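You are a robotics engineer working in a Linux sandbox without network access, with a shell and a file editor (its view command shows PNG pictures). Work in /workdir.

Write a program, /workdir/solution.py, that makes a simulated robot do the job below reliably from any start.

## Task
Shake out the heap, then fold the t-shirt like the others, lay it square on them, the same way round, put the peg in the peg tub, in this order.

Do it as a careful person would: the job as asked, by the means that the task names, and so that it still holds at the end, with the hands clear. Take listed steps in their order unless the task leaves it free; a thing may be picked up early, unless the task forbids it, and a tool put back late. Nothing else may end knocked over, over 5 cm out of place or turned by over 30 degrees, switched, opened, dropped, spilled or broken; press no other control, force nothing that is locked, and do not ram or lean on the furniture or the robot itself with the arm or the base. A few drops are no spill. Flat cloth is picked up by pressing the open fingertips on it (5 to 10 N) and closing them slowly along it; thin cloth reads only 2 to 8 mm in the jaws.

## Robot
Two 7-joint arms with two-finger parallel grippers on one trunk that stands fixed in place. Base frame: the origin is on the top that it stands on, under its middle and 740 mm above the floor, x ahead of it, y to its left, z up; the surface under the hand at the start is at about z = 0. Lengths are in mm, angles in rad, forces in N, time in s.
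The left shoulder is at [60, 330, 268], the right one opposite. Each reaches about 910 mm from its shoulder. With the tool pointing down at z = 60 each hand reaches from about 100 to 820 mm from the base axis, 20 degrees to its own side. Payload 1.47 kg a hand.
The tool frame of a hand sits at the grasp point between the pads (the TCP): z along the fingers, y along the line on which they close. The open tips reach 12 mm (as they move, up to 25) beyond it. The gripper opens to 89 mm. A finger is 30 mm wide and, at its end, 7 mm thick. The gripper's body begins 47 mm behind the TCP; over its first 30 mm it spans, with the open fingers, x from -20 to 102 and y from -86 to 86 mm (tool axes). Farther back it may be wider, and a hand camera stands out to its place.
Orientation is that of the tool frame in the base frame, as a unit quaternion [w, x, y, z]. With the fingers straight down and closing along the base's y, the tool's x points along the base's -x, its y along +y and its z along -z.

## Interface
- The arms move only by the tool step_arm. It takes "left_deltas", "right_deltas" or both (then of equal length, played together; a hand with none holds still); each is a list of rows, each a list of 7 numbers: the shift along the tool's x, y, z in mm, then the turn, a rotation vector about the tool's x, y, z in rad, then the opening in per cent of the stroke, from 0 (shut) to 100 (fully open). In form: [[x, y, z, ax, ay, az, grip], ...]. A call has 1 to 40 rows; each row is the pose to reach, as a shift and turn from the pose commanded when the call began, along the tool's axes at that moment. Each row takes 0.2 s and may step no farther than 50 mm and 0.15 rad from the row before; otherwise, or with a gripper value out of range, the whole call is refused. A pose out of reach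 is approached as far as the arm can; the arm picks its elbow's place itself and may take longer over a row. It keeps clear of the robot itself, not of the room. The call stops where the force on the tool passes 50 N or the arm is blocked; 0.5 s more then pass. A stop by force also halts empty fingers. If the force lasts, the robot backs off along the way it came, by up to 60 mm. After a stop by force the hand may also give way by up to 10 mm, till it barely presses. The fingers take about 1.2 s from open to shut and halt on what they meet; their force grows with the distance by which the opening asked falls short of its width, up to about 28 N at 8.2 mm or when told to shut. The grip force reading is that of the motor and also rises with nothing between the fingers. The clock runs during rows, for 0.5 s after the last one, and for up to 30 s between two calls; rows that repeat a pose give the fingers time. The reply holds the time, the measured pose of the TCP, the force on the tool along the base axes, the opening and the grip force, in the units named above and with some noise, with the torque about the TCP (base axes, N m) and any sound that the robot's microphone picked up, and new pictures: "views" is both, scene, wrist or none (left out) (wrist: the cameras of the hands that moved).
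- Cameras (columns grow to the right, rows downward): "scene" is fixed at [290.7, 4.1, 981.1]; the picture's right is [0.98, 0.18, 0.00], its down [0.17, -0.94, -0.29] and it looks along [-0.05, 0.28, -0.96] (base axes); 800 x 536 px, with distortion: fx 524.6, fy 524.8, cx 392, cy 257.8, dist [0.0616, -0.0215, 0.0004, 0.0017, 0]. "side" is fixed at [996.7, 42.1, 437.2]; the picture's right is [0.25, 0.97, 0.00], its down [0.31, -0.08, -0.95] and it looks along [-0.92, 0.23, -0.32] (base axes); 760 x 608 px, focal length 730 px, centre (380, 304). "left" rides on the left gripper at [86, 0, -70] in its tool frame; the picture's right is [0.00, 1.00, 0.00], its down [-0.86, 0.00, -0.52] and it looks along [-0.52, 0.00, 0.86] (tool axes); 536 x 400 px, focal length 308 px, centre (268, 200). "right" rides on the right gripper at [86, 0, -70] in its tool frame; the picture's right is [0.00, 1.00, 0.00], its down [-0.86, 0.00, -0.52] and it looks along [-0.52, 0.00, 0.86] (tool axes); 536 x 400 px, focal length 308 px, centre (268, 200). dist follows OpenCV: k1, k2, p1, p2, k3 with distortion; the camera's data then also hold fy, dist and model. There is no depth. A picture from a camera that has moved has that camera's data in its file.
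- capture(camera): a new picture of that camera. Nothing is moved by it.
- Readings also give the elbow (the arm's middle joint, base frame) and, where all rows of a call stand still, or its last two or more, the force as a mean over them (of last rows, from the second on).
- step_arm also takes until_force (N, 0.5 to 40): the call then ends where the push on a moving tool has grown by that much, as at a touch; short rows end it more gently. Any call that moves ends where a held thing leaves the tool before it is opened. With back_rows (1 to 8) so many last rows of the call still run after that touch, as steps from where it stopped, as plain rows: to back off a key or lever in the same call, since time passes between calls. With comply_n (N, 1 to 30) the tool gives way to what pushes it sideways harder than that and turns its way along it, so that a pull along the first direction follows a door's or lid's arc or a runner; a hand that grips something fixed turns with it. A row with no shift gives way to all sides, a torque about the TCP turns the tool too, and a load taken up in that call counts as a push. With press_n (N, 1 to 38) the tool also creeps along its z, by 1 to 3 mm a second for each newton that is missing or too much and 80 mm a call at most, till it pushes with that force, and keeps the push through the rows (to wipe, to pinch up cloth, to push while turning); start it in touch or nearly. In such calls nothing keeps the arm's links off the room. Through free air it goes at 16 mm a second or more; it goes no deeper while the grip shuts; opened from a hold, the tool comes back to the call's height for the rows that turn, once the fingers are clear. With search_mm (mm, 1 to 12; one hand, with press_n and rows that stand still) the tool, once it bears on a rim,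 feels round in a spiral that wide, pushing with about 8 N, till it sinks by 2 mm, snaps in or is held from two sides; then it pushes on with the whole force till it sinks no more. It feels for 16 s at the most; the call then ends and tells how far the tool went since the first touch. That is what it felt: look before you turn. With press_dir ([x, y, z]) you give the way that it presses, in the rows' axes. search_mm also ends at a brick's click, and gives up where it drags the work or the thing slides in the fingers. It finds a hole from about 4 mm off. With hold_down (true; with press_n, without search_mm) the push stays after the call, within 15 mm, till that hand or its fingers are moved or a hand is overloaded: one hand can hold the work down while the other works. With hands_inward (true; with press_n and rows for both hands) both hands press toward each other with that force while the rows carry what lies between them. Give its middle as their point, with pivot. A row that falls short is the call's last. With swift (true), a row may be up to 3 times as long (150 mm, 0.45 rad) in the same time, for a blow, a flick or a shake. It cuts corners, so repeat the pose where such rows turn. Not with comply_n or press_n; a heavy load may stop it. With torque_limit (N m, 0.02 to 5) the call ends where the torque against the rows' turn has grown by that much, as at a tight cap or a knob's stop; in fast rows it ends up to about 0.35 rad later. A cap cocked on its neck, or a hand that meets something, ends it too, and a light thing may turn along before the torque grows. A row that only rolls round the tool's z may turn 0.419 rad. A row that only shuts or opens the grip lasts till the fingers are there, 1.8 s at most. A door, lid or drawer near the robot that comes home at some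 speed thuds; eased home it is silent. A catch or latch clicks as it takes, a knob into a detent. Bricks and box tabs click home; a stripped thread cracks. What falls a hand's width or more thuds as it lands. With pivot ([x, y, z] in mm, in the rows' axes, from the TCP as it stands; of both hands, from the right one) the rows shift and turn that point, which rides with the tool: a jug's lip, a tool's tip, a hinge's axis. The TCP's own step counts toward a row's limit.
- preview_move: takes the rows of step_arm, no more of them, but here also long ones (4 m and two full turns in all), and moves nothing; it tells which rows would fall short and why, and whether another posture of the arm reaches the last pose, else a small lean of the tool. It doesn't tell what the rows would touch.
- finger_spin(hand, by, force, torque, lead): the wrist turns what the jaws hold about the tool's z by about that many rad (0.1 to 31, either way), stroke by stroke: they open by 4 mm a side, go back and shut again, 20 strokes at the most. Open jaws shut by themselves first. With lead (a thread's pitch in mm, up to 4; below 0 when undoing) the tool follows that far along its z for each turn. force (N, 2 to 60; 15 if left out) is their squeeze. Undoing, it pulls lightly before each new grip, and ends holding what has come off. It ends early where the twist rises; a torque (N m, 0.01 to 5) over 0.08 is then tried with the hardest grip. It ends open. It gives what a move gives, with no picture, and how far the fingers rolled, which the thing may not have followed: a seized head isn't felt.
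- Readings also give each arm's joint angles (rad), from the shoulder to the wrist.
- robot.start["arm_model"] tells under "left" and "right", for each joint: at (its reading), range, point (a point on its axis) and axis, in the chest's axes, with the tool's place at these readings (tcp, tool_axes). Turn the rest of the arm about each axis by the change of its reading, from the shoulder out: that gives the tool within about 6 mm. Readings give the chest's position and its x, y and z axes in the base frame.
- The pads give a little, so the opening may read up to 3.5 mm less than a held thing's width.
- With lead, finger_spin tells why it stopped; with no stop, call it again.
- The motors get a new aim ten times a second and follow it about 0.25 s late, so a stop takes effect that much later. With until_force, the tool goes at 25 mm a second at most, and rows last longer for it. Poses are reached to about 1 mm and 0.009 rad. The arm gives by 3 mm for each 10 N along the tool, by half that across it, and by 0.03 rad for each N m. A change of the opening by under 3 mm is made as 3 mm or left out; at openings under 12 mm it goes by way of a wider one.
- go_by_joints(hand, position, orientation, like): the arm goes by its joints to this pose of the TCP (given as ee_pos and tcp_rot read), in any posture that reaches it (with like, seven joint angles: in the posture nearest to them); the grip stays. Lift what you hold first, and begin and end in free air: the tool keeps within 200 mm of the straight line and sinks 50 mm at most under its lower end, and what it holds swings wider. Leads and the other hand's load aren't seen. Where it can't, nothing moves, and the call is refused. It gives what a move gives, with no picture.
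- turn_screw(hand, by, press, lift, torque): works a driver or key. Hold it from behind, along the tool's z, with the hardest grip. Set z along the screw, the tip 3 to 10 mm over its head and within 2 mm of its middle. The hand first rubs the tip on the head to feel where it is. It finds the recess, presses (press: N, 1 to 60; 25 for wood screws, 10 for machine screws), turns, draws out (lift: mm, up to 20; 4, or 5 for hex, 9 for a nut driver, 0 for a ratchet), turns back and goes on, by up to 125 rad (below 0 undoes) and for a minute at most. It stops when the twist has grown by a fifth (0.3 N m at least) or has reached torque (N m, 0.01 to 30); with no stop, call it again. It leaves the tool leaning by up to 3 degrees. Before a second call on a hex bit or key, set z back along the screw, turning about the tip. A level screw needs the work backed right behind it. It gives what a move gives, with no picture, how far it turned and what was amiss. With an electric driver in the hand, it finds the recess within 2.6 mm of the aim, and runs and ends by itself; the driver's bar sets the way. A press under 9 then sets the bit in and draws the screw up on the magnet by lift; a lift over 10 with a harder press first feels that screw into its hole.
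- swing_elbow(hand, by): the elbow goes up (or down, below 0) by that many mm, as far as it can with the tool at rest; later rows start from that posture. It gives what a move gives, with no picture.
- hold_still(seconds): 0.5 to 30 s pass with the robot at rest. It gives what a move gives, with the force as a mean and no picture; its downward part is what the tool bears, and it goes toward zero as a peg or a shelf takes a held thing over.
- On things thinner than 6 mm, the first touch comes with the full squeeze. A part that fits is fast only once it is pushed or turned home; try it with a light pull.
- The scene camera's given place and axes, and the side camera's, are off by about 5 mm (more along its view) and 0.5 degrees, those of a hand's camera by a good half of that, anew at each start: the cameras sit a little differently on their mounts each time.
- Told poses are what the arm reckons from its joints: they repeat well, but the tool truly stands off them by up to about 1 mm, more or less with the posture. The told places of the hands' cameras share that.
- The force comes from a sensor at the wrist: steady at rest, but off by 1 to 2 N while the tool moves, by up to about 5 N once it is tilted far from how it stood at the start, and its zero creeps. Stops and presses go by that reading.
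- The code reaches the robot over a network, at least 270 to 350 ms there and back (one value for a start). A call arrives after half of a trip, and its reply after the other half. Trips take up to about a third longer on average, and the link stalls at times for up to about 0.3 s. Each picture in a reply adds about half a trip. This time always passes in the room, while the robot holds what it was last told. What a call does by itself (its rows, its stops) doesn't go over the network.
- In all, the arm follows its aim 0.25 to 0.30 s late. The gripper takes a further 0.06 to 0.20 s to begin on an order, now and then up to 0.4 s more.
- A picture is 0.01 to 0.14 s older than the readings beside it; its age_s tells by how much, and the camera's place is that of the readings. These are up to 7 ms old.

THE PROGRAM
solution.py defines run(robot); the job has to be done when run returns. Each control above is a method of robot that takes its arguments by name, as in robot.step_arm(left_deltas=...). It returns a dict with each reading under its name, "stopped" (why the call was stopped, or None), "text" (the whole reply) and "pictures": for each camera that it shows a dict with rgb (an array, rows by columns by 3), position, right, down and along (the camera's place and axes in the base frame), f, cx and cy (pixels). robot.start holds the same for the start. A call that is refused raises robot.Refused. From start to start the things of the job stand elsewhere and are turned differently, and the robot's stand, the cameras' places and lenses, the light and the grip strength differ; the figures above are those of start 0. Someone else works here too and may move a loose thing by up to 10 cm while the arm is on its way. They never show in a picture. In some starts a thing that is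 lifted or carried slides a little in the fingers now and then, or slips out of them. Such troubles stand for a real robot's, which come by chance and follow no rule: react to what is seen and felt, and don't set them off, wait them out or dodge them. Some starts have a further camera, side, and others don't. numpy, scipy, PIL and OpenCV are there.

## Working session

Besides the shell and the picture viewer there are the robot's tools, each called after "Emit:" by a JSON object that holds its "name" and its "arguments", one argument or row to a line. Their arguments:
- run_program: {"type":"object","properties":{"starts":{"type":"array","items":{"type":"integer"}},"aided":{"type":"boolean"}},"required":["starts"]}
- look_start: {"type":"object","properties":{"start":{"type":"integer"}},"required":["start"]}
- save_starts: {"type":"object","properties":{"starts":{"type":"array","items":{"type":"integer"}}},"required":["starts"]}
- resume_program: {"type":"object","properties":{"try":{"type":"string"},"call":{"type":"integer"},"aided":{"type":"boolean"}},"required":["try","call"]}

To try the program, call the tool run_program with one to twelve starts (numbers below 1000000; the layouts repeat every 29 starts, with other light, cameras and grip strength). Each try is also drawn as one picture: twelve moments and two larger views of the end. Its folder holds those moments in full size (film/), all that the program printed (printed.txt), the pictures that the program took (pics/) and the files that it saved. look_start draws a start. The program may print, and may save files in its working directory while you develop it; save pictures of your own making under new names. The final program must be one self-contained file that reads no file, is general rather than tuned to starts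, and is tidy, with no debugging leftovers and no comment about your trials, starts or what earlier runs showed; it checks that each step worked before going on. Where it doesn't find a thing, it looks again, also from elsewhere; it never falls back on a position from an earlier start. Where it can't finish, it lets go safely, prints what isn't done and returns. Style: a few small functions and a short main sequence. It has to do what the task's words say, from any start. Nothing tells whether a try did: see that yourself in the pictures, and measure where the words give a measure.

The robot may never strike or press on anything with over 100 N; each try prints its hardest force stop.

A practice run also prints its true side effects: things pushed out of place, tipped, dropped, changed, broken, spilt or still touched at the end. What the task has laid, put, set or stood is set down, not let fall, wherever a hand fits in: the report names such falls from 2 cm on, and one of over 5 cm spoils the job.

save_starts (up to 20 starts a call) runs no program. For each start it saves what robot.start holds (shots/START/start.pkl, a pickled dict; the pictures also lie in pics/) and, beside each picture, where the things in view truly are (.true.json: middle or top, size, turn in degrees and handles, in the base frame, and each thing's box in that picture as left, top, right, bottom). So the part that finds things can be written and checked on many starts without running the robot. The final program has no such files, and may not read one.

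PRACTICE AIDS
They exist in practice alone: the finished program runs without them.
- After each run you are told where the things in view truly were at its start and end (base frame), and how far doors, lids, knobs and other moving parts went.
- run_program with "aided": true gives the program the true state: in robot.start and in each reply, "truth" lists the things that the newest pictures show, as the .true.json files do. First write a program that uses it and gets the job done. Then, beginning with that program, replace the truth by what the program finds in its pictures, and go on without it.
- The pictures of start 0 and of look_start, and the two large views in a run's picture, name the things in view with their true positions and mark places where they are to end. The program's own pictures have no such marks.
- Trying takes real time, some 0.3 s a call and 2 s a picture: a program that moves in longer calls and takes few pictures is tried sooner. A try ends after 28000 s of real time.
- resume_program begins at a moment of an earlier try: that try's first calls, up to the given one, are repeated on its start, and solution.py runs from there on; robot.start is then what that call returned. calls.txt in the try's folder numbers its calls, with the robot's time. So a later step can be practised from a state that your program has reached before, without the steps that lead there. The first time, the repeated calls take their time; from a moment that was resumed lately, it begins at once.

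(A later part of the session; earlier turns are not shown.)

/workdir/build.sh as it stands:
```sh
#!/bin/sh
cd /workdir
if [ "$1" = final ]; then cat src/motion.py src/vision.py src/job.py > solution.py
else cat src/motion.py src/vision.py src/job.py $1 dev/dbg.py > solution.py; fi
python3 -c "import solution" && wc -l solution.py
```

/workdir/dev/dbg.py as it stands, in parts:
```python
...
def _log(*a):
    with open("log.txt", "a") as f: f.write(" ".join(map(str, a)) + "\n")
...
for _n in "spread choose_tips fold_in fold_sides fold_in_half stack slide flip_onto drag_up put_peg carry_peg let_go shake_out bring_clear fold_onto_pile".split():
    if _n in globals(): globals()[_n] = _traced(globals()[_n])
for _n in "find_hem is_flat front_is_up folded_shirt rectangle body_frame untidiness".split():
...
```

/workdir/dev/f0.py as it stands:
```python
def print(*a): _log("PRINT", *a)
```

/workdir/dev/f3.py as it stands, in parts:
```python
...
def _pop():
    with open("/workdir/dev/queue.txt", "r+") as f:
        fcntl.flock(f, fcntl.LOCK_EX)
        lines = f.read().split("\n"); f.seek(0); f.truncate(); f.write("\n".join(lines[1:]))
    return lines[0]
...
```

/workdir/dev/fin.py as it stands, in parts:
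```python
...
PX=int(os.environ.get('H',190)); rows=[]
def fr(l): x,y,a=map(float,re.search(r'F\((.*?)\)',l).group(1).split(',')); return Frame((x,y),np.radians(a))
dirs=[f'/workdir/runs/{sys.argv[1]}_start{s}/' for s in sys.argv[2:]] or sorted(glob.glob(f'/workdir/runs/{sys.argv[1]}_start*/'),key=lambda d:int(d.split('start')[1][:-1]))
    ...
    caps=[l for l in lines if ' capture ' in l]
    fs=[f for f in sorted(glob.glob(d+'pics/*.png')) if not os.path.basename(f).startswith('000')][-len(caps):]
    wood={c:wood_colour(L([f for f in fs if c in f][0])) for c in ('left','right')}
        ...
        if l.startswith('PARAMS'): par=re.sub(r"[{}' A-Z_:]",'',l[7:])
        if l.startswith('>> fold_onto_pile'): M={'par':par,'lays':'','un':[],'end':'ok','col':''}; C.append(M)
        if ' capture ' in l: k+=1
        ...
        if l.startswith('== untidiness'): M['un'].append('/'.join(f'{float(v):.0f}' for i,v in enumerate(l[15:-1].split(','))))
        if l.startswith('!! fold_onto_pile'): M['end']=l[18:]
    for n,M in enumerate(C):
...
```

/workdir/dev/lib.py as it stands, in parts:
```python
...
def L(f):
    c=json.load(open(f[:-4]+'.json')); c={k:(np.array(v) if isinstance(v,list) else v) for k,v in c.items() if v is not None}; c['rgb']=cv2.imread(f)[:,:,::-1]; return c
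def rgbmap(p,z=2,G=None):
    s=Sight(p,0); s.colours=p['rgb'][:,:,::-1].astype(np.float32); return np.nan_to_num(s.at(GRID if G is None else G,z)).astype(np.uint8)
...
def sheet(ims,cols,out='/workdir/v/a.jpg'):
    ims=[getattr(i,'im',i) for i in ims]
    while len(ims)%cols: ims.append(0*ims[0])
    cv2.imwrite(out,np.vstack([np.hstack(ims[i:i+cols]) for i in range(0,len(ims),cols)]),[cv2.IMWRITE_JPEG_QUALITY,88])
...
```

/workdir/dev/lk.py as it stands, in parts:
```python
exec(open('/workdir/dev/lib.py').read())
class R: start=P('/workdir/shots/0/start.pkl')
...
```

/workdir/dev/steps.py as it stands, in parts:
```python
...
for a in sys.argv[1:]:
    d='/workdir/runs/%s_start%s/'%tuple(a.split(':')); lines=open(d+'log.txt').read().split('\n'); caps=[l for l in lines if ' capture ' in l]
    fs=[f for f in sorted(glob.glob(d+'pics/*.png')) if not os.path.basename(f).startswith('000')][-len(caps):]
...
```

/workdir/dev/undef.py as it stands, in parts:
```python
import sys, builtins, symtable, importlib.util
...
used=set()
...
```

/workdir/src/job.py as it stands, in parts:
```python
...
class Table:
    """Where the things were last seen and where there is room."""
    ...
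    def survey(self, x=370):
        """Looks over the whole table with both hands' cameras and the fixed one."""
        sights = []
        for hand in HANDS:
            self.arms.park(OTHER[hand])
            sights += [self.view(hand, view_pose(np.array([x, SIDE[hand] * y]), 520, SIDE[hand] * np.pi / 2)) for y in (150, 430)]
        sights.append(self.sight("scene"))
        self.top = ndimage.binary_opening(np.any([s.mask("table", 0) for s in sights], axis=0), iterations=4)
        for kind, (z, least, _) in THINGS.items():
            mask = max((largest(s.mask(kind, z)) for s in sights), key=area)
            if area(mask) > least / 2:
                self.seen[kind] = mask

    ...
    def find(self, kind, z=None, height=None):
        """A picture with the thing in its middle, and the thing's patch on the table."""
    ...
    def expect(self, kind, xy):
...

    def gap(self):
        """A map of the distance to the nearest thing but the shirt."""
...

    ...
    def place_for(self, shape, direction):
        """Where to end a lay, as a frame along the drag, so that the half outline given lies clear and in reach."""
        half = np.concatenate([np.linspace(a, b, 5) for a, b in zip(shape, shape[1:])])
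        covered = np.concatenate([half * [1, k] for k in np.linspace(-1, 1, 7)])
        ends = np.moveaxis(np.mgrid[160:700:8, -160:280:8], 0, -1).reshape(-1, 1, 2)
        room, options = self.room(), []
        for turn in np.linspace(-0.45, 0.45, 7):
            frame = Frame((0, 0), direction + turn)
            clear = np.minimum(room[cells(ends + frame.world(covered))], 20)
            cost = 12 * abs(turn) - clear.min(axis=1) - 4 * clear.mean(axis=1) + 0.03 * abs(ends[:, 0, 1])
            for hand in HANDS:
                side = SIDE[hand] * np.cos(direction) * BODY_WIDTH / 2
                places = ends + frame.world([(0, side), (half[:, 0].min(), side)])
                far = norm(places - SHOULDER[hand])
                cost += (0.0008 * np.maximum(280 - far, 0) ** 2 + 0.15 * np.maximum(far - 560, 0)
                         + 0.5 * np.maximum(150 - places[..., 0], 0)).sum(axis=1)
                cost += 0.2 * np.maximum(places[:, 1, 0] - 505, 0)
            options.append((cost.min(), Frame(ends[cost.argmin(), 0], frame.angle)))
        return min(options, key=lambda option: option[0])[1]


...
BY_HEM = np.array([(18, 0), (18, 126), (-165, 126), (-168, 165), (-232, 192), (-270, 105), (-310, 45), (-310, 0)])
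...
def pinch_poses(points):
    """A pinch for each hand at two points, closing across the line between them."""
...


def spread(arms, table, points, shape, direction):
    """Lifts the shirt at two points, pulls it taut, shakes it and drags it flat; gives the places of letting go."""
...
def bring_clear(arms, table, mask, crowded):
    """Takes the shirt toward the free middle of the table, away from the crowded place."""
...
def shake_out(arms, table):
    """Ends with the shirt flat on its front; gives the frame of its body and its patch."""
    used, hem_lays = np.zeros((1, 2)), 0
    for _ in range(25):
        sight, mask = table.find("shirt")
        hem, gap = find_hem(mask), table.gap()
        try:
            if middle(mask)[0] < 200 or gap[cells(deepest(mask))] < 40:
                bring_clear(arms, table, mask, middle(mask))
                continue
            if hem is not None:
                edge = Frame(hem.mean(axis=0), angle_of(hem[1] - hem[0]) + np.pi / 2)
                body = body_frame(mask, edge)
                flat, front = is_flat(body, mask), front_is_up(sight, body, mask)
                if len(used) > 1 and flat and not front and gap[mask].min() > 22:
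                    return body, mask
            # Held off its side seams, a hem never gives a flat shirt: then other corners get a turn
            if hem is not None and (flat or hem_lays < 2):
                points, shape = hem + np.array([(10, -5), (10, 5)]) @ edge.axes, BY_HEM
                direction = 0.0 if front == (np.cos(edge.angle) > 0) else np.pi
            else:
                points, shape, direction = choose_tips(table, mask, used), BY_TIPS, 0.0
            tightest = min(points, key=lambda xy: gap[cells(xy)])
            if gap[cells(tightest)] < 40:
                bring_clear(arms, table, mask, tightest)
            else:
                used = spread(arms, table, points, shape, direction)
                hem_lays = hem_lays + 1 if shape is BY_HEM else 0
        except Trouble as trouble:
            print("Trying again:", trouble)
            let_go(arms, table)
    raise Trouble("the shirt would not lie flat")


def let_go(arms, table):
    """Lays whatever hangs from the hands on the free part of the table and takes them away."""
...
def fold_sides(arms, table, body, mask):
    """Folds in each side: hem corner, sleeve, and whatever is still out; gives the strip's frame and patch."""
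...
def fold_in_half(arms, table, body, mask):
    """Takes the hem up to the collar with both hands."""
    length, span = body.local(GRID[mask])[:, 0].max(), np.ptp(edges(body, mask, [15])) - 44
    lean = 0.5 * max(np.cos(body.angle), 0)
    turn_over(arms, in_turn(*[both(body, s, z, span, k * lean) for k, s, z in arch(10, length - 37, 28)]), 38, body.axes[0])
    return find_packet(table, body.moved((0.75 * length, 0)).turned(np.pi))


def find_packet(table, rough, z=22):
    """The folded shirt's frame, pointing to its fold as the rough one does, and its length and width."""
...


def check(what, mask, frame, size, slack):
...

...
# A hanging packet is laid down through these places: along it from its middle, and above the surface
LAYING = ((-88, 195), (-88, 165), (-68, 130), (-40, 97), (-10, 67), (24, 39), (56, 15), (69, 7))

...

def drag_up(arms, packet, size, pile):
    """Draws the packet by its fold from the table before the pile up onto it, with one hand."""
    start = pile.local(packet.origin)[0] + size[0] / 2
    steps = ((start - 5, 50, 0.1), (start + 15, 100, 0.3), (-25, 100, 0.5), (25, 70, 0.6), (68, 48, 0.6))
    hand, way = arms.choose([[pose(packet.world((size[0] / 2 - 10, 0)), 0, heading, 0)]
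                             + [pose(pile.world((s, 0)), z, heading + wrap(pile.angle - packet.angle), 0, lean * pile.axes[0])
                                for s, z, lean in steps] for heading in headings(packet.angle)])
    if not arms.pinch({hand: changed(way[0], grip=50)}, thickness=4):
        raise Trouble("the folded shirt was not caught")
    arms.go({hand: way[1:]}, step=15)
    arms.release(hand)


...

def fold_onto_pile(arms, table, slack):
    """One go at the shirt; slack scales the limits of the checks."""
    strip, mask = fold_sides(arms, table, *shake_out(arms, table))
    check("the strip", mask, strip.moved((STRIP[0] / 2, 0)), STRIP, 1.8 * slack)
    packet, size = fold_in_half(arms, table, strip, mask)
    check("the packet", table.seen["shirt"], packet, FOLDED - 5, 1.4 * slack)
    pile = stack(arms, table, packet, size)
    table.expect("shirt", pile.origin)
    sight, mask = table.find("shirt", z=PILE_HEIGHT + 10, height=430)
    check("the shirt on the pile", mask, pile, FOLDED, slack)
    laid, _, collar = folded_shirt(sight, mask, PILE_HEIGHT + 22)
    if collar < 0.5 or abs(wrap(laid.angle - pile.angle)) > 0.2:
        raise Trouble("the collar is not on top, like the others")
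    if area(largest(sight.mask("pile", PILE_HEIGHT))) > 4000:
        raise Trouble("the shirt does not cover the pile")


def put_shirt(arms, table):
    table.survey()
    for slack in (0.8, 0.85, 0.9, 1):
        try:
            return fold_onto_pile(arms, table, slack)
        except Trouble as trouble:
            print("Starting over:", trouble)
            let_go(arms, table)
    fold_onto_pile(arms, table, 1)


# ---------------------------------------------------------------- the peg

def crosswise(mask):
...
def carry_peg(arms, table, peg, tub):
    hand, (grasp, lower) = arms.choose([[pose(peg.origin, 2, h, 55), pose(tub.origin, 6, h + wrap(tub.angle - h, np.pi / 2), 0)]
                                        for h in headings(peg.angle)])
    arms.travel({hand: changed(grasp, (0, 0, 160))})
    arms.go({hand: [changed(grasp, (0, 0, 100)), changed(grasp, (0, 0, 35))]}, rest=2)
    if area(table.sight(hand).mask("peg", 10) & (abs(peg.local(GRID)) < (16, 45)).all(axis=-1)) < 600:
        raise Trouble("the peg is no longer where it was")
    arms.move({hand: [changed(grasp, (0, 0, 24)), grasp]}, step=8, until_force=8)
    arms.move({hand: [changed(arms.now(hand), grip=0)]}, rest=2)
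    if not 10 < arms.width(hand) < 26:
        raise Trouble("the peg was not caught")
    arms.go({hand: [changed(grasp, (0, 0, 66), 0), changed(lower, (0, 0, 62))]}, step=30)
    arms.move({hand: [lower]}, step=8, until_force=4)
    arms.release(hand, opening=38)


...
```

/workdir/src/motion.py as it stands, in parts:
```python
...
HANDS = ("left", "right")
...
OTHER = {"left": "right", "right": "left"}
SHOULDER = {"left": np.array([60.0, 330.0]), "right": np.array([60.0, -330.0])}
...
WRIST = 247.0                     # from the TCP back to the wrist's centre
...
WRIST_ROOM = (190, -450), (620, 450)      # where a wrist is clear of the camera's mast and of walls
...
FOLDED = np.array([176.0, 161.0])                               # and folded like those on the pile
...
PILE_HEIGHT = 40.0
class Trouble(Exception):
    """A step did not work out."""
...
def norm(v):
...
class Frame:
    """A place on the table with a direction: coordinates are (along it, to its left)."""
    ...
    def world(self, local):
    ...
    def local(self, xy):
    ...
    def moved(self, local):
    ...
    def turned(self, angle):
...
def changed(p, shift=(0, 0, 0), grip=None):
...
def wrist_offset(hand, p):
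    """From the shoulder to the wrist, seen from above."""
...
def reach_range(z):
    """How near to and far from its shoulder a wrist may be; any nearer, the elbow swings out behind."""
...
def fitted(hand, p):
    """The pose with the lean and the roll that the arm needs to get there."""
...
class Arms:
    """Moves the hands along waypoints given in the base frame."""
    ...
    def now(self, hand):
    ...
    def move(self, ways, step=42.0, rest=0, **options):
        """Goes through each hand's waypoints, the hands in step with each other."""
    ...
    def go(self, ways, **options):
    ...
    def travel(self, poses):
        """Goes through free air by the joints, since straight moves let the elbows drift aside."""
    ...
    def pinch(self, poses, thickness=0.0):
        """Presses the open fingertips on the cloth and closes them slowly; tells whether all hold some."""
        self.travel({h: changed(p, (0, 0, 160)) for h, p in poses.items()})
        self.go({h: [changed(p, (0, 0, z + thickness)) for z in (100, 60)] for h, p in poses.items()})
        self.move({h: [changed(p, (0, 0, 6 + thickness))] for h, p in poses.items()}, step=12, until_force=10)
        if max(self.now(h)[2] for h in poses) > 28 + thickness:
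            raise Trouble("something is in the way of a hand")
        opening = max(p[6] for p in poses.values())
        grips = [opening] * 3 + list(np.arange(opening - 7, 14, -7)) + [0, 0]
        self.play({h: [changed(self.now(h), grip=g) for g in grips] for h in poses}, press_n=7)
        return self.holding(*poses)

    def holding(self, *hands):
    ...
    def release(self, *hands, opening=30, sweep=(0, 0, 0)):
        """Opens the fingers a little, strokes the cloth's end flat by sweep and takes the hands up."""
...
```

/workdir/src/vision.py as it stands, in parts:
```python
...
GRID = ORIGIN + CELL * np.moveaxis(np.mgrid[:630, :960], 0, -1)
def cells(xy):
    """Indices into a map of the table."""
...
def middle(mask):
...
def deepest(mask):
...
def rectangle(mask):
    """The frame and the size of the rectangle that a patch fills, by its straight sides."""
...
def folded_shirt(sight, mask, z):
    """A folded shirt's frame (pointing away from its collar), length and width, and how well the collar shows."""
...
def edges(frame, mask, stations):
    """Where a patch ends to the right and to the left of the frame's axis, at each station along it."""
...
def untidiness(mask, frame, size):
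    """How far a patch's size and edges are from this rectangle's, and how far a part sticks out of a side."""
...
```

View /workdir/v/a.jpg

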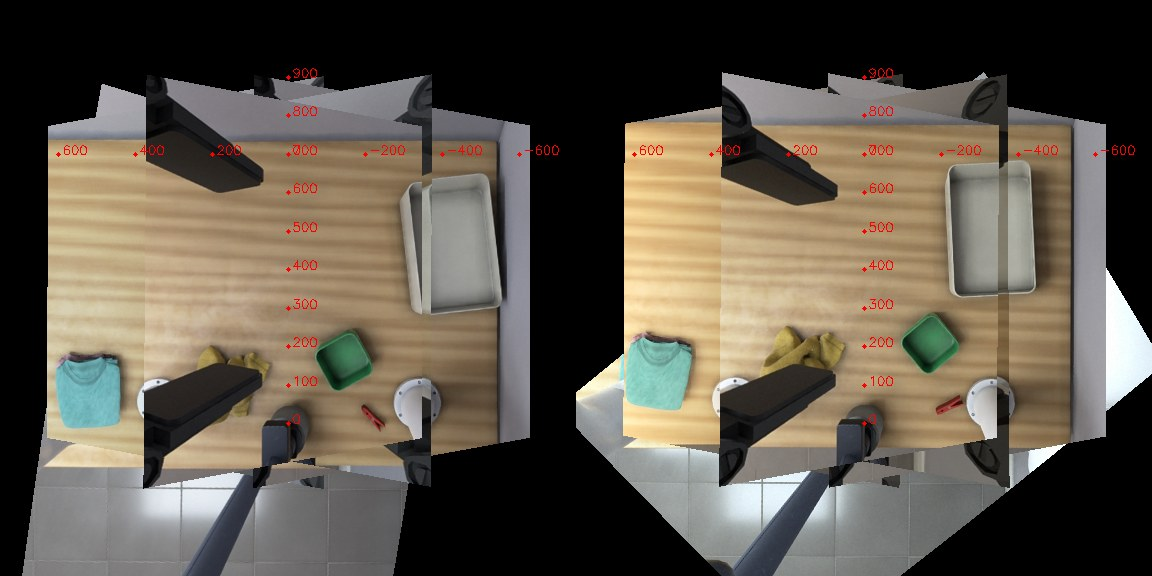

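```bash
cd /workdir && cat >> dev/lib.py <<'E'
def pics(d): return sorted([f for f in glob.glob(d+'pics/*.png') if not os.path.basename(f).startswith('000')],key=lambda f:int(os.path.basename(f).split('_')[0]))
E
sed -i "s/\[f for f in sorted(glob.glob(d+'pics\/\*.png')) if not os.path.basename(f).startswith('000')\]/pics(d)/" dev/fin.py dev/lays.py dev/steps.py dev/cal.py
c() { sed 's/\[\[.*//; s/ e\[[^]]*\]//g; s/; the commanded.*//; s/(the readings.*//' | cut -c1-170; }
echo 55; sed -n '/>> fold_in_half/,/PRINT/p' runs/034_start55/log.txt | head -9 | c | grep -v go_b
echo 69; awk '/>> fold_in_half/{f=1} f{print} /PRINT/{if(f)exit}' runs/034_start69/log.txt | c | grep -v go_b| head -6
echo 74; grep -E "^(>>|<<|==|!!) (stack|flip|slide|drag|folded|untid|bring|fold_onto)" runs/034_start74/log.txt | head -24 | tail -20 | cut -c1-90; awk '/Trying again: a pose/{print NR; exit}' runs/034_start74/log.txt
```

```text
55
>> fold_in_half (,,F(141,136,11),mask47131)
149 step 369.0 l[174, 185, 184] F[1.1, 4.8, 1.7] w33.6 r[153, 83, 169] F[-5.8, -4.7, -1.0] w32.9 ['stops so far: 1, the hardest at 74 N', 'stopped in row 10 (right hand):
150 step 370.7 l[157, 183, 121] F[-3.0, 5.1, 0.0] w34.1 r[136, 79, 111] F[-1.7, -4.6, -0.7] w33.1 ['stops so far: 2, the hardest at 74 N', 'stopped in row 4 (left hand): 
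!! fold_in_half stopped in row 4 (left hand): the force on the tool passed its limit at 62 N 
!! fold_onto_pile stopped in row 4 (left hand): the force on the tool passed its limit at 62 N 
PRINT Starting over: stopped in row 4 (left hand): the force on the tool passed its limit at 62 N 
>> fold_in_half (,,F(566,42,168),mask49705)
69
>> fold_in_half (,,F(137,141,9),mask47765)
161 step 425.2 l[186, 204, 196] F[0.4, -0.2, 0.2] w34.0 r[152, 98, 184] F[-0.4, -0.4, -0.4] w34.0 ['stops so far: 1', 'stopped in row 10 (left hand): the arm was blocked 
162 step 427.6 l[153, 183, 84] F[7.8, 13.1, 4.7] w34.0 r[145, 89, 78] F[-8.1, -13.2, -5.1] w32.5 ['stops so far: 1'] 
163 step 429.6 l[153, 184, 70] F[-0.3, 0.6, -0.2] w34.0 r[142, 96, 70] F[-0.4, -0.5, -0.6] w34.0 ['stops so far: 1', "stopped in row 3 (left hand): the force on the tool 
!! fold_in_half something is in the way of a hand
!! fold_onto_pile something is in the way of a hand
74
<< bring_clear None
== untidiness (15.38,13.25,4.14)
== untidiness (1.83,2.41,8.80)
>> stack (,,F(401,137,189),[164.0, 152.7])
== folded_shirt (F(141,525,172),[159.9, 149.6],0.99)
>> flip_onto (,F(401,137,189),[164.0, 152.7],F(401,137,0),0)
<< flip_onto None
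>> slide (,F(399,138,-0),F(351,497,172),20)
<< slide None
>> drag_up (,F(346,496,-189),[180.0, 152.2],F(141,525,172))
<< drag_up None
<< stack F(141,525,172)
== untidiness (15.65,18.24,3.16)
== folded_shirt (F(140,517,168),[179.7, 172.5],0.40)
!! fold_onto_pile the collar is not on top, like the others
>> fold_onto_pile (,,0.85)
>> bring_clear (,,mask33419,[129.8, 518.2])
<< bring_clear None
== untidiness (13.47,7.49,4.61)
== untidiness (5.36,4.90,6.07)
861
```

```bash
cd /workdir && c() { sed 's/\[\[.*//; s/; the commanded.*//; s/(the readings.*//; s/F\[[^]]*\]//g' | cut -c1-250; }; sed -n '851,861p' runs/034_start74/log.txt | c | grep -vE "capture|!!"; grep -E ">> spread" runs/034_start74/log.txt | tail -3 | cut -c1-50; H=170 python3 dev/fin.py 034 69 74 55 37 38 49 | sed -E 's/\|u[^ ]* v[^ ]*//g' | cut -c1-130 | head -9
```

```text
== body_frame F(271,273,-69)
== is_flat False
== front_is_up True
>> spread (,,
== place_for F(568,88,-17)
643 go_b 1607.0 l[344, 273, 185]  w88.8 e[-56, 254, 531] r[410, -380, 315]  w88.8 e[-13, -319, 557]  
REFUSED go_by_joints it found no way there; nothing moved
644 step 1611.7 l[344, 272, 185]  w35.1 e[-57, 254, 531] r[164, 181, 197]  w35.6 e[161, -234, 531] ['right hand out of reach, approached as far as the arm can: row 16 (row 16: the arm would meet the other arm; short by 35.0 mm and 0.035 rad)'] 
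645 step 1613.9 l[343, 273, 124]  w35.1 e[-26, 346, 553] r[143, 228, 147]  w35.6 e[161, -180, 505] ['right hand out of reach, approached as far as the arm can: row 3 (row 3: the arm would meet the other arm; short by 32.0 mm and 0.017 rad)'] 
PRINT Trying again: a pose is out of reach
>> spread (,,[[346.0, 269.4], [134.8, 246.6]],[[18
>> spread (,,[[343.9, 270.5], [135.1, 246.9]],[[18
>> spread (,,[[345.7, 269.5], [134.8, 246.5]],[[18
  69.0 cTHH      w[134 149 155 149 137] 11/8/5  something is in the way of a hand
  69.1 TTHH!HTTHH  w[132 151 162 160 147]  20/16/3 4/4/3 33/26/7  the shirt on the pile is not neatTraceback (most recent call last):
  File "/workdir/dev/fin.py", line 34, in <module>
    if j>1: T+=f" |u{q[:,0].min():.0f}..{q[:,0].max():.0f} v{q[:,1].min():.0f}..{q[:,1].max():.0f}"
                     ~~~~~~~~~~^^
    return umr_minimum(a, axis, None, out, keepdims, initial, where)
ValueError: zero-size array to reduction operation minimum which has no identity
```

```bash
cd /workdir && sed -i 's/if j>1: T+=/if j>1 and len(q): T+=/' dev/fin.py && for s in 69 74; do echo $(ls runs/034_start$s/pics/*.png | wc -l) $(grep -c capture runs/034_start$s/log.txt); done; H=170 python3 dev/fin.py 034 69 74 55 37 38 49 | sed -E 's/\|u[^ ]* v[^ ]*//g' | cut -c1-130 | sed -n 6,10p
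```

```text
191 187
185 181
  74.0 cTTTH     w[142 151 155 145 130]   15/13/4 2/2/9 16/18/3 0.40 the collar is not on top, like the others
  74.1 cTTHH     w[142 150 153 144 133]   13/7/5 5/5/6 8/8/6 0.74 the collar is not on top, like the others
  74.2 cTHHTHH!H!H!H!H!H!H!H!H!H!H!H!H!H!H!H!H!H!H!   the shirt would not lie flat
  74.3 H!H!H!H!H!H!H!H!H!H!H!H!H!H!H!H!H!H!H!H!H!H!H!H!H!   the shirt would not lie flat
  74.4 H!H!H!H!H!H!H!H!H!H!H!H!H!H!H!H!H!H!H!H!H!H!H!H!H!   the shirt would not lie flat
```

View /workdir/v/a.jpg

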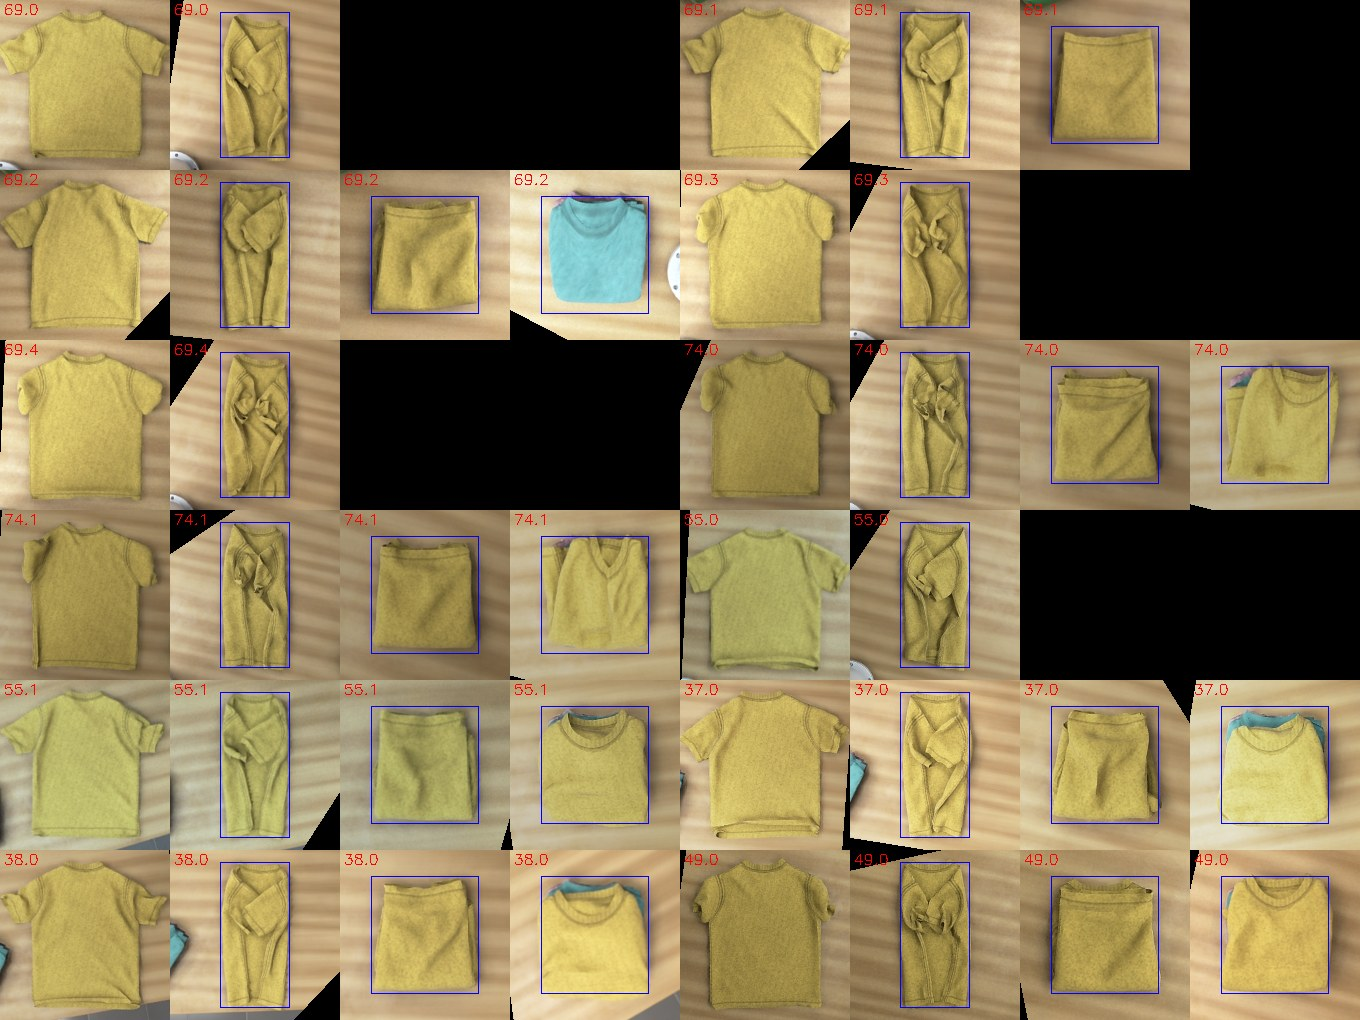

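```bash
cd /workdir
cat > dev/far.py <<'E'
exec(open('/workdir/dev/lib.py').read())
def fr(l,n=0): x,y,a=map(float,re.findall(r'F\((.*?)\)',l)[n].split(',')); return Frame((x,y),np.radians(a))
ims=[]; K=os.environ.get('K','012')
for a in sys.argv[1:]:
    d='/workdir/runs/%s_start%s/'%tuple(a.split(':')); lines=open(d+'log.txt').read().split('\n'); caps=[l for l in lines if ' capture ' in l]
    fs=pics(d)[-len(caps):]; k=-1; last=None; pend=None
    def add(k,F,z):
        im=rgbmap(L(fs[k]),z,F.turned(np.pi).world(130-1.45*np.moveaxis(np.mgrid[:180,:180],0,-1))).copy(); cv2.putText(im,a,(3,14),0,.45,(0,0,255))
        cv2.rectangle(im,(33,28),(146,151),(255,0,0),1); ims.append(im)
    for l in lines:
        if ' capture ' in l: k+=1
        if l.startswith('>> slide'): last=(k,fr(l))
        if l.startswith('>> drag_up'):
            if '0' in K and last: add(*last,22)
            if '1' in K: add(k,fr(l),22)
            pend=fr(l,1)
        if l.startswith('== untidiness') and pend: add(k,pend,52); pend=None; print(a,l[14:])
sheet(ims,int(os.environ.get('N',6)))
E
python3 dev/far.py 033:40 033:45 034:74 034:69
```

```text
033:40 (9.03,5.63,1.85)
033:45 (1.28,8.05,5.18)
034:74 (15.65,18.24,3.16)
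034:74 (8.09,8.18,5.80)
034:69 (32.62,25.62,7.26)
034:69 (64.37,53.32,20.58)
```

View /workdir/v/a.jpg

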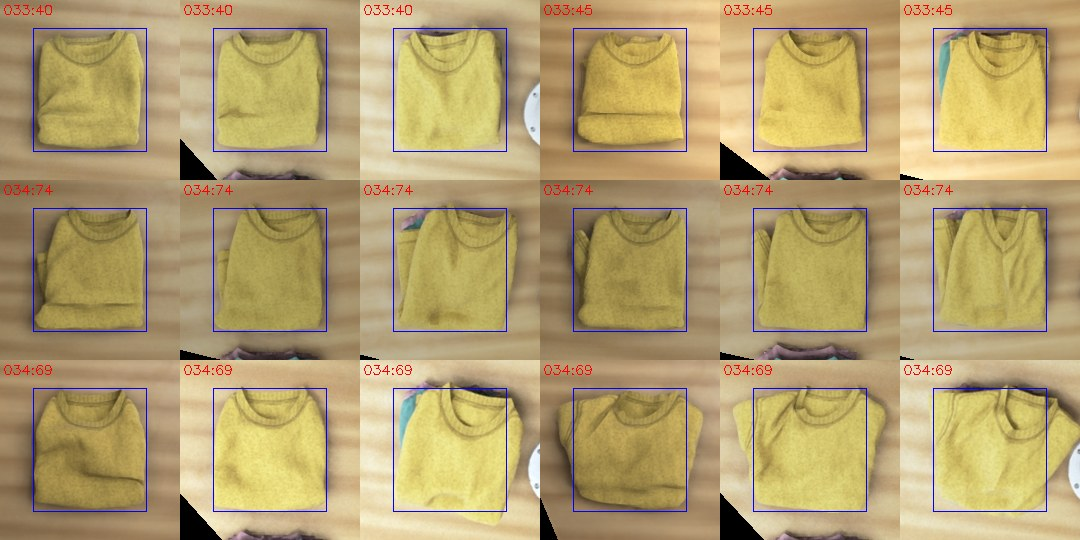

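```bash
cd /workdir
c() { sed 's/\[\[.*//; s/; the commanded.*//; s/(the readings.*//; s/l\[4[01][0-9], 3[78].*\] r/r/; s/.hardest press.*//; s/ e\[[^]]*\]//g' | cut -c1-165; }; awk '/>> put_peg/{f=1} f' runs/034_start74/log.txt | c | grep -vE "capture|PRINT|go_b [0-9.]+ r.*\] +$" | head -32
```

```text
>> put_peg (,)
1360 go_b 3407.7 r[225, -103, 266] F[-0.1, -0.3, 0.6] w88.8  
1361 step 3409.2 r[226, -104, 267] F[0.0, -0.7, 0.9] w88.8  
== rectangle (F(222,-172,40),[108.5, 108.8])
1363 go_b 3417.0 r[218, -222, 251] F[0.0, -2.4, -0.2] w88.8  
1364 step 3418.5 r[218, -221, 251] F[-0.1, -1.9, -0.3] w88.8  
>> carry_peg (,,F(53,-223,-154),F(222,-172,40))
1366 go_b 3423.0 r[51, -205, 179] F[-0.2, 0.5, 1.7] w88.8  
1367 step 3424.5 r[51, -205, 180] F[-0.2, 0.8, 1.4] w48.9  
1368 step 3426.6 r[53, -210, 59] F[-0.2, 0.2, 1.4] w48.9  
1370 step 3429.7 r[52, -211, 32] F[0.4, 0.2, 2.9] w48.9 ["stopped in row 6 (right hand): the force on the tool changed by as much as was asked
1371 step 3432.0 r[51, -212, 32] F[0.0, -0.3, 1.2] w16.4  
1372 step 3435.3 r[190, -163, 92] F[-0.1, -0.5, 0.8] w16.4 ['the right forearm leant on something, up to 64 N', 
!! carry_peg stopped in row 8 (right hand): the arm was blocked
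1373 step 3436.9 r[190, -163, 86] F[-0.5, -0.7, 2.0] w16.4 [
1374 step 3440.4 r[194, -148, 213] F[-0.3, -0.6, 0.8] w49.1 [
1375 go_b 3443.3 r[281, -172, 266] F[-0.1, -1.9, 0.0] w49.1 [
1376 step 3444.9 r[281, -173, 267] F[-0.4, -2.2, 0.2] w88.8 [
== rectangle (F(249,-162,39),[108.3, 109.6])
1378 go_b 3447.2 r[217, -222, 251] F[0.0, -2.0, -0.2] w88.8 [
1379 step 3448.7 r[218, -222, 251] F[0.2, -2.3, -0.2] w88.8 [
1381 go_b 3450.9 r[240, -137, 266] F[-0.3, -1.6, 0.1] w88.8 [
1382 step 3452.5 r[239, -138, 266] F[-0.4, -1.4, 0.2] w88.8 [
>> carry_peg (,,F(185,-169,32),F(249,-162,39))
1384 go_b 3455.9 r[191, -161, 185] F[0.1, -1.1, 1.2] w88.8 [
1385 step 3457.5 r[191, -162, 185] F[0.0, -0.8, 0.8] w48.9 [
1386 step 3459.6 r[188, -167, 62] F[-0.1, -1.1, 0.6] w48.9 [
1388 step 3462.6 r[188, -166, 29] F[1.2, -2.4, 5.9] w49.6 [
1389 step 3465.6 r[188, -165, 30] F[-2.0, -1.0, 9.2] w9.2 [
!! carry_peg the peg was not caught
1390 step 3466.9 r[187, -166, 30] F[0.3, -1.3, 0.5] w9.2 [
1391 step 3470.4 r[193, -159, 159] F[0.0, -0.9, 0.3] w48.4 [
```

```bash
cd /workdir && grep -E "^137[12] " runs/034_start74/log.txt | grep -oE "e\[[^]]*\]"; python3 - <<'E'
j=open('src/job.py').read()
def rep(a,b):
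    global j
    assert a in j, a
    j=j.replace(a,b)
rep('''                cost += 0.2 * np.maximum(places[:, 1, 0] - 505, 0)
''','')
rep('''    length, span = body.local(GRID[mask])[:, 0].max(), np.ptp(edges(body, mask, [15])) - 44
    lean = 0.5 * max(np.cos(body.angle), 0)
''','''    length, span = body.local(GRID[mask])[:, 0].max(), max(np.ptp(edges(body, mask, [15])) - 44, 84)
    lean = np.clip((WRIST_ROOM[1][0] + 50 - body.world((length, 0))[0]) / WRIST, 0, 0.5) * max(np.cos(body.angle), 0)
''')
rep('''LAYING = ((-88, 195), (-88, 165), (-68, 130), (-40, 97), (-10, 67), (24, 39), (56, 15), (69, 7))''',
    '''LAYING = ((-92, 195), (-92, 165), (-72, 130), (-44, 97), (-14, 67), (20, 39), (52, 15), (65, 7))''')
rep('''    used, hem_lays = np.zeros((1, 2)), 0
''','''    used, hem_lays, failures = np.zeros((1, 2)), 0, 0
''')
rep('''            if middle(mask)[0] < 200 or gap[cells(deepest(mask))] < 40:
                bring_clear''','''            if middle(mask)[0] < 200 or gap[cells(deepest(mask))] < 40 or failures > 1:
                failures = 0
                bring_clear''')
rep('''            tightest = min(points, key=lambda xy: gap[cells(xy)])
            if gap[cells(tightest)] < 40:
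                bring_clear(arms, table, mask, tightest)
            else:
                used = spread(arms, table, points, shape, direction)
                hem_lays = hem_lays + 1 if shape is BY_HEM else 0
        except Trouble as trouble:
            print("Trying again:", trouble)
''','''            room, tightest = min((min(gap[cells(p[:2])], norm(p[:2] - SHOULDER[OTHER[h]]) - 200), tuple(p[:2]))
                                 for h, p in pinch_poses(points).items())
            if room < 40:
                bring_clear(arms, table, mask, tightest)
            else:
                used, failures = spread(arms, table, points, shape, direction), 0
                hem_lays = hem_lays + 1 if shape is BY_HEM else 0
        except Trouble as trouble:
            print("Trying again:", trouble)
            failures += 1
''')
old=j[j.index('def fold_onto_pile'):j.index('    check("the strip"')]
rep(old,'''def fold_onto_pile(arms, table, body, mask, slack):
    """One go at the flat shirt; slack scales the limits of the checks."""
    strip, mask = fold_sides(arms, table, body, mask)
''')
old=j[j.index('def put_shirt'):j.index('# ---------------------------------------------------------------- the peg')]
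rep(old,'''def put_shirt(arms, table):
    table.survey()
    for slack in (0.8, 0.85, 0.9, 1, 1):
        body, mask = shake_out(arms, table)
        try:
            return fold_onto_pile(arms, table, body, mask, slack)
        except Trouble as trouble:
            print("Starting over:", trouble)
            let_go(arms, table)
    raise Trouble("it does not lie neatly on the pile")


''')
rep('''    arms.go({hand: [changed(grasp, (0, 0, 66), 0), changed(lower, (0, 0, 62))]}, step=30)
    arms.move({hand: [lower]}, step=8, until_force=4)
    arms.release(hand, opening=38)
''','''    lifted, over = fitted(hand, changed(grasp, (0, 0, 66), 0)), changed(lower, (0, 0, 58))
    over[4:6], lower[4:6] = lifted[4:6], lifted[4:6] / 3
    if not arms.move({hand: [lifted, over]}, step=30):
        if not arms.holding(hand):
            raise Trouble("the peg slipped out of the fingers")
        arms.move({hand: [lifted]}, step=30)
        lower = changed(grasp, grip=0)
    arms.move({hand: [lower]}, step=8, until_force=4)
    arms.release(hand, opening=38)
''')
rep('''            for hand in HANDS:
                if arms.holding(hand):
                    arms.move({hand: [changed(arms.now(hand), (0, 0, 2 - arms.now(hand)[2]))]}, step=8, until_force=4)
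                if arms.now(hand)[2] < 100:
''','''            for hand in HANDS:
                if arms.now(hand)[2] < 100:
''')
rep('''    steps = ((start - 5, 50, 0.1), (start + 15, 100, 0.3), (-25, 100, 0.5), (25, 70, 0.6), (68, 48, 0.6))
''','''    steps = DRAG(start)
''')
rep('''def drag_up(''','''DRAG = lambda start: ((start - 5, 50, 0.1), (start + 15, 100, 0.3), (-25, 100, 0.5), (25, 70, 0.6), (68, 48, 0.6))
def drag_up(''')
open('src/job.py','w').write(j)
m=open('src/motion.py').read()
a='''        self.travel({h: changed(p, (0, 0, 160)) for h, p in poses.items()})
        self.go({h: [changed(p, (0, 0, z + thickness)) for z in (100, 60)] for h, p in poses.items()})
'''
assert a in m
m=m.replace(a,'''        ahead = max(0, *(reach_range(160)[0] - norm(wrist_offset(h, p)) for h, p in poses.items()))
        self.travel({h: changed(p, (ahead, 0, 160)) for h, p in poses.items()})
        self.go({h: [changed(p, (ahead / 2, 0, 110 + thickness)), changed(p, (0, 0, 60 + thickness))] for h, p in poses.items()})
''')
open('src/motion.py','w').write(m)
d=open('dev/dbg.py').read()
d=d.replace('''if _n in globals(): globals()[_n] = _traced''','''if _n in globals(): globals()[_n] = _traced''')
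open('dev/dbg.py','w').write(d)
for f in ('dev/fin.py',):
    s=open(f).read(); s=s.replace("if l.startswith('>> fold_onto_pile'): M=","if l.startswith('>> shake_out'): M=").replace("l.startswith('!! fold_onto_pile'): M['end']=l[18:]","l.startswith(('!! fold_onto_pile','!! shake_out')): M['end']=l[13:80]"); open(f,'w').write(s)
E
cat > dev/f4.py <<'E'

import fcntl
def _pop():
    with open("/workdir/dev/queue.txt", "r+") as f:
        fcntl.flock(f, fcntl.LOCK_EX)
        lines = f.read().split("\n"); f.seek(0); f.truncate(); f.write("\n".join(lines[1:]))
    return lines[0]
def run(robot):
    arms = Arms(robot); table = Table(arms)
    P = _pop(); _log("SET", P); exec(P, globals())
    table.sight("left")
    pile = Frame(PILE[:2], np.radians(PILE[2])); before = pile.moved((-212, 0))
    packet, size = find_packet(table, before)
    drag_up(arms, packet, size, pile)
    table.expect("shirt", pile.origin)
    sight, mask = table.find("shirt", z=PILE_HEIGHT + 10, height=430)
    untidiness(mask, pile, FOLDED); folded_shirt(sight, mask, PILE_HEIGHT + 22)
E
for r in 033_start45 033_start40 034_start74; do awk '/^[0-9]+ /{n=$1} />> drag_up/{print n, $0; exit}' runs/$r/log.txt; done
cat > dev/queue.txt <<'E'
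PILE=(141,525,172); DRAG = lambda start: ((start - 5, 45, 0.1), (start + 15, 85, 0.3), (-70, 85, 0.5), (-45, 56, 0.6), (64, 50, 0.6))
PILE=(141,525,172); DRAG = lambda start: ((start - 5, 45, -0.2), (start + 15, 85, -0.3), (-70, 85, -0.45), (-45, 56, -0.5), (64, 52, -0.85))
E
./build.sh dev/f4.py; python3 dev/undef.py | grep -v unused
```

```text
e[72, -381, 561]
e[69, -434, 547]
167 >> drag_up (,F(347,513,-188),[162.6, 147.6],F(135,533,172))
167 >> drag_up (,F(307,527,-177),[166.0, 151.9],F(96,513,184))
262 >> drag_up (,F(346,496,-189),[180.0, 152.2],F(141,525,172))
958 solution.py
undefined run PILE
never used: {'_LOG'}
```

```bash
cd /workdir && sed -i 's/PILE=(141,525,172)/PILE=(135,533,172)/' dev/queue.txt
```

```text
(no output)
```

Emit:
{"name": "resume_program", "arguments": {
  "try": "033_start45",
  "call": 167
}}

```text
start 45: the program ran to its end; ended at 434 s after 15 calls; force stops 0; side effects: none; picture: runs/035_start45/film.png
truly, at the start (base frame, mm): yellow t-shirt middle [158.0, 152.0, 32.0], its own corners (two of the hem, then the upper outer ends) [[213.0, 188.0, 2.0], [173.0, 173.0, 2.0], [79.0, 202.0, 4.0], [194.0, 60.0, 1.0]], the middle of its top edge [78.0, 107.0, 9.0], 25% lying open; peg middle [53.0, -221.0, 8.0], turned -154.0 degrees; peg tub top [222.0, -170.0, 4.0], turned -50.0 degrees; washing basket middle [491.0, -327.0, 38.0], turned -177.0 degrees; peg tub middle [222.0, -170.0, 25.0], turned -50.0 degrees
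truly, at the end (base frame, mm): yellow t-shirt middle [127.0, 525.0, 52.0], its own corners (two of the hem, then the upper outer ends) [[204.0, 534.0, 65.0], [210.0, 481.0, 31.0], [89.0, 531.0, 48.0], [105.0, 542.0, 46.0]], the middle of its top edge [210.0, 502.0, 51.0], 27% lying open; peg middle [53.0, -221.0, 8.0], turned -154.0 degrees; peg tub top [222.0, -170.0, 4.0], turned -50.0 degrees; washing basket middle [491.0, -327.0, 38.0], turned -177.0 degrees; folded teal t-shirt middle [112.0, 536.0, 30.0], turned -99.0 degrees; folded pink t-shirt middle [139.0, 528.0, 10.0], turned -101.0 degrees; peg tub middle [222.0, -170.0, 25.0], turned -50.0 degrees
```

Emit:
{"name": "resume_program", "arguments": {
  "try": "033_start45",
  "call": 167
}}

```text
start 45: the program ran to its end; ended at 435 s after 15 calls; force stops 0; side effects: none; picture: runs/036_start45/film.png
truly, at the start (base frame, mm): yellow t-shirt middle [158.0, 152.0, 32.0], its own corners (two of the hem, then the upper outer ends) [[213.0, 188.0, 2.0], [173.0, 173.0, 2.0], [79.0, 202.0, 4.0], [194.0, 60.0, 1.0]], the middle of its top edge [78.0, 107.0, 9.0], 25% lying open; peg middle [53.0, -221.0, 8.0], turned -154.0 degrees; peg tub top [222.0, -170.0, 4.0], turned -50.0 degrees; washing basket middle [491.0, -327.0, 38.0], turned -177.0 degrees; peg tub middle [222.0, -170.0, 25.0], turned -50.0 degrees
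truly, at the end (base frame, mm): yellow t-shirt middle [128.0, 529.0, 53.0], its own corners (two of the hem, then the upper outer ends) [[212.0, 543.0, 49.0], [216.0, 493.0, 47.0], [82.0, 534.0, 48.0], [98.0, 548.0, 46.0]], the middle of its top edge [216.0, 508.0, 46.0], 26% lying open; peg middle [53.0, -221.0, 8.0], turned -154.0 degrees; peg tub top [222.0, -170.0, 4.0], turned -50.0 degrees; washing basket middle [491.0, -327.0, 38.0], turned -177.0 degrees; folded teal t-shirt middle [132.0, 531.0, 30.0], turned -98.0 degrees; folded pink t-shirt middle [143.0, 527.0, 10.0], turned -101.0 degrees; peg tub middle [222.0, -170.0, 25.0], turned -50.0 degrees
```

```bash
cd /workdir && K=1 python3 dev/far.py 035:45 036:45; for r in 035 036; do grep -E "leant|stopped|reach|folded_shirt|Error" runs/${r}_start45/log.txt | sed 's/\[\[.*//' | cut -c1-200 | grep -v "as much as"; done
```

```text
035:45 (0.18,3.67,3.82)
036:45 (4.04,5.19,3.98)
== folded_shirt (F(131,528,167),[169.6, 153.3],1.00)
== folded_shirt (F(137,533,173),[168.6, 153.6],0.99)
```

View /workdir/v/a.jpg

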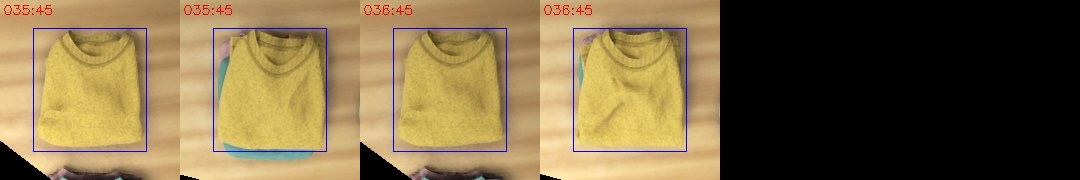

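```bash
cd /workdir
cat > dev/queue.txt <<'E'
PILE=(135,533,172); DRAG = lambda start: ((start - 5, 45, -0.2), (start + 15, 85, -0.3), (-70, 85, -0.4), (-45, 62, -0.45), (40, 60, -0.55), (66, 51, -0.55))
E
```

```text
(no output)
```

Emit:
{"name": "resume_program", "arguments": {
  "try": "033_start45",
  "call": 167
}}

```text
start 45: the program ran to its end; ended at 434 s after 15 calls; force stops 0; side effects: none; picture: runs/037_start45/film.png
truly, at the start (base frame, mm): yellow t-shirt middle [158.0, 152.0, 32.0], its own corners (two of the hem, then the upper outer ends) [[213.0, 188.0, 2.0], [173.0, 173.0, 2.0], [79.0, 202.0, 4.0], [194.0, 60.0, 1.0]], the middle of its top edge [78.0, 107.0, 9.0], 25% lying open; peg middle [53.0, -221.0, 8.0], turned -154.0 degrees; peg tub top [222.0, -170.0, 4.0], turned -50.0 degrees; washing basket middle [491.0, -327.0, 38.0], turned -177.0 degrees; peg tub middle [222.0, -170.0, 25.0], turned -50.0 degrees
truly, at the end (base frame, mm): yellow t-shirt middle [123.0, 526.0, 52.0], its own corners (two of the hem, then the upper outer ends) [[207.0, 537.0, 50.0], [205.0, 491.0, 26.0], [79.0, 531.0, 47.0], [97.0, 545.0, 46.0]], the middle of its top edge [209.0, 510.0, 37.0], 25% lying open; peg middle [53.0, -221.0, 8.0], turned -154.0 degrees; peg tub top [222.0, -170.0, 4.0], turned -50.0 degrees; washing basket middle [491.0, -327.0, 38.0], turned -177.0 degrees; folded teal t-shirt middle [98.0, 537.0, 30.0], turned -100.0 degrees; folded pink t-shirt middle [135.0, 527.0, 10.0], turned -101.0 degrees; peg tub middle [222.0, -170.0, 25.0], turned -50.0 degrees
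```

```bash
cd /workdir && K=1 python3 dev/far.py 036:45 037:45; grep -E "leant|stopped|reach|folded_shirt|Error" runs/037_start45/log.txt | sed 's/\[\[.*//' | cut -c1-200 | grep -v "as much as"; python3 -c "
import cv2; a=cv2.imread('v/a.jpg'); import numpy as np; cv2.imwrite('v/a.jpg',cv2.resize(np.hstack([a[:,180:360],a[:,540:720]]),None,fx=1.6,fy=1.6))"
```

```text
036:45 (4.04,5.19,3.98)
037:45 (3.09,5.42,3.24)
== folded_shirt (F(131,530,172),[168.8, 154.8],1.00)
```

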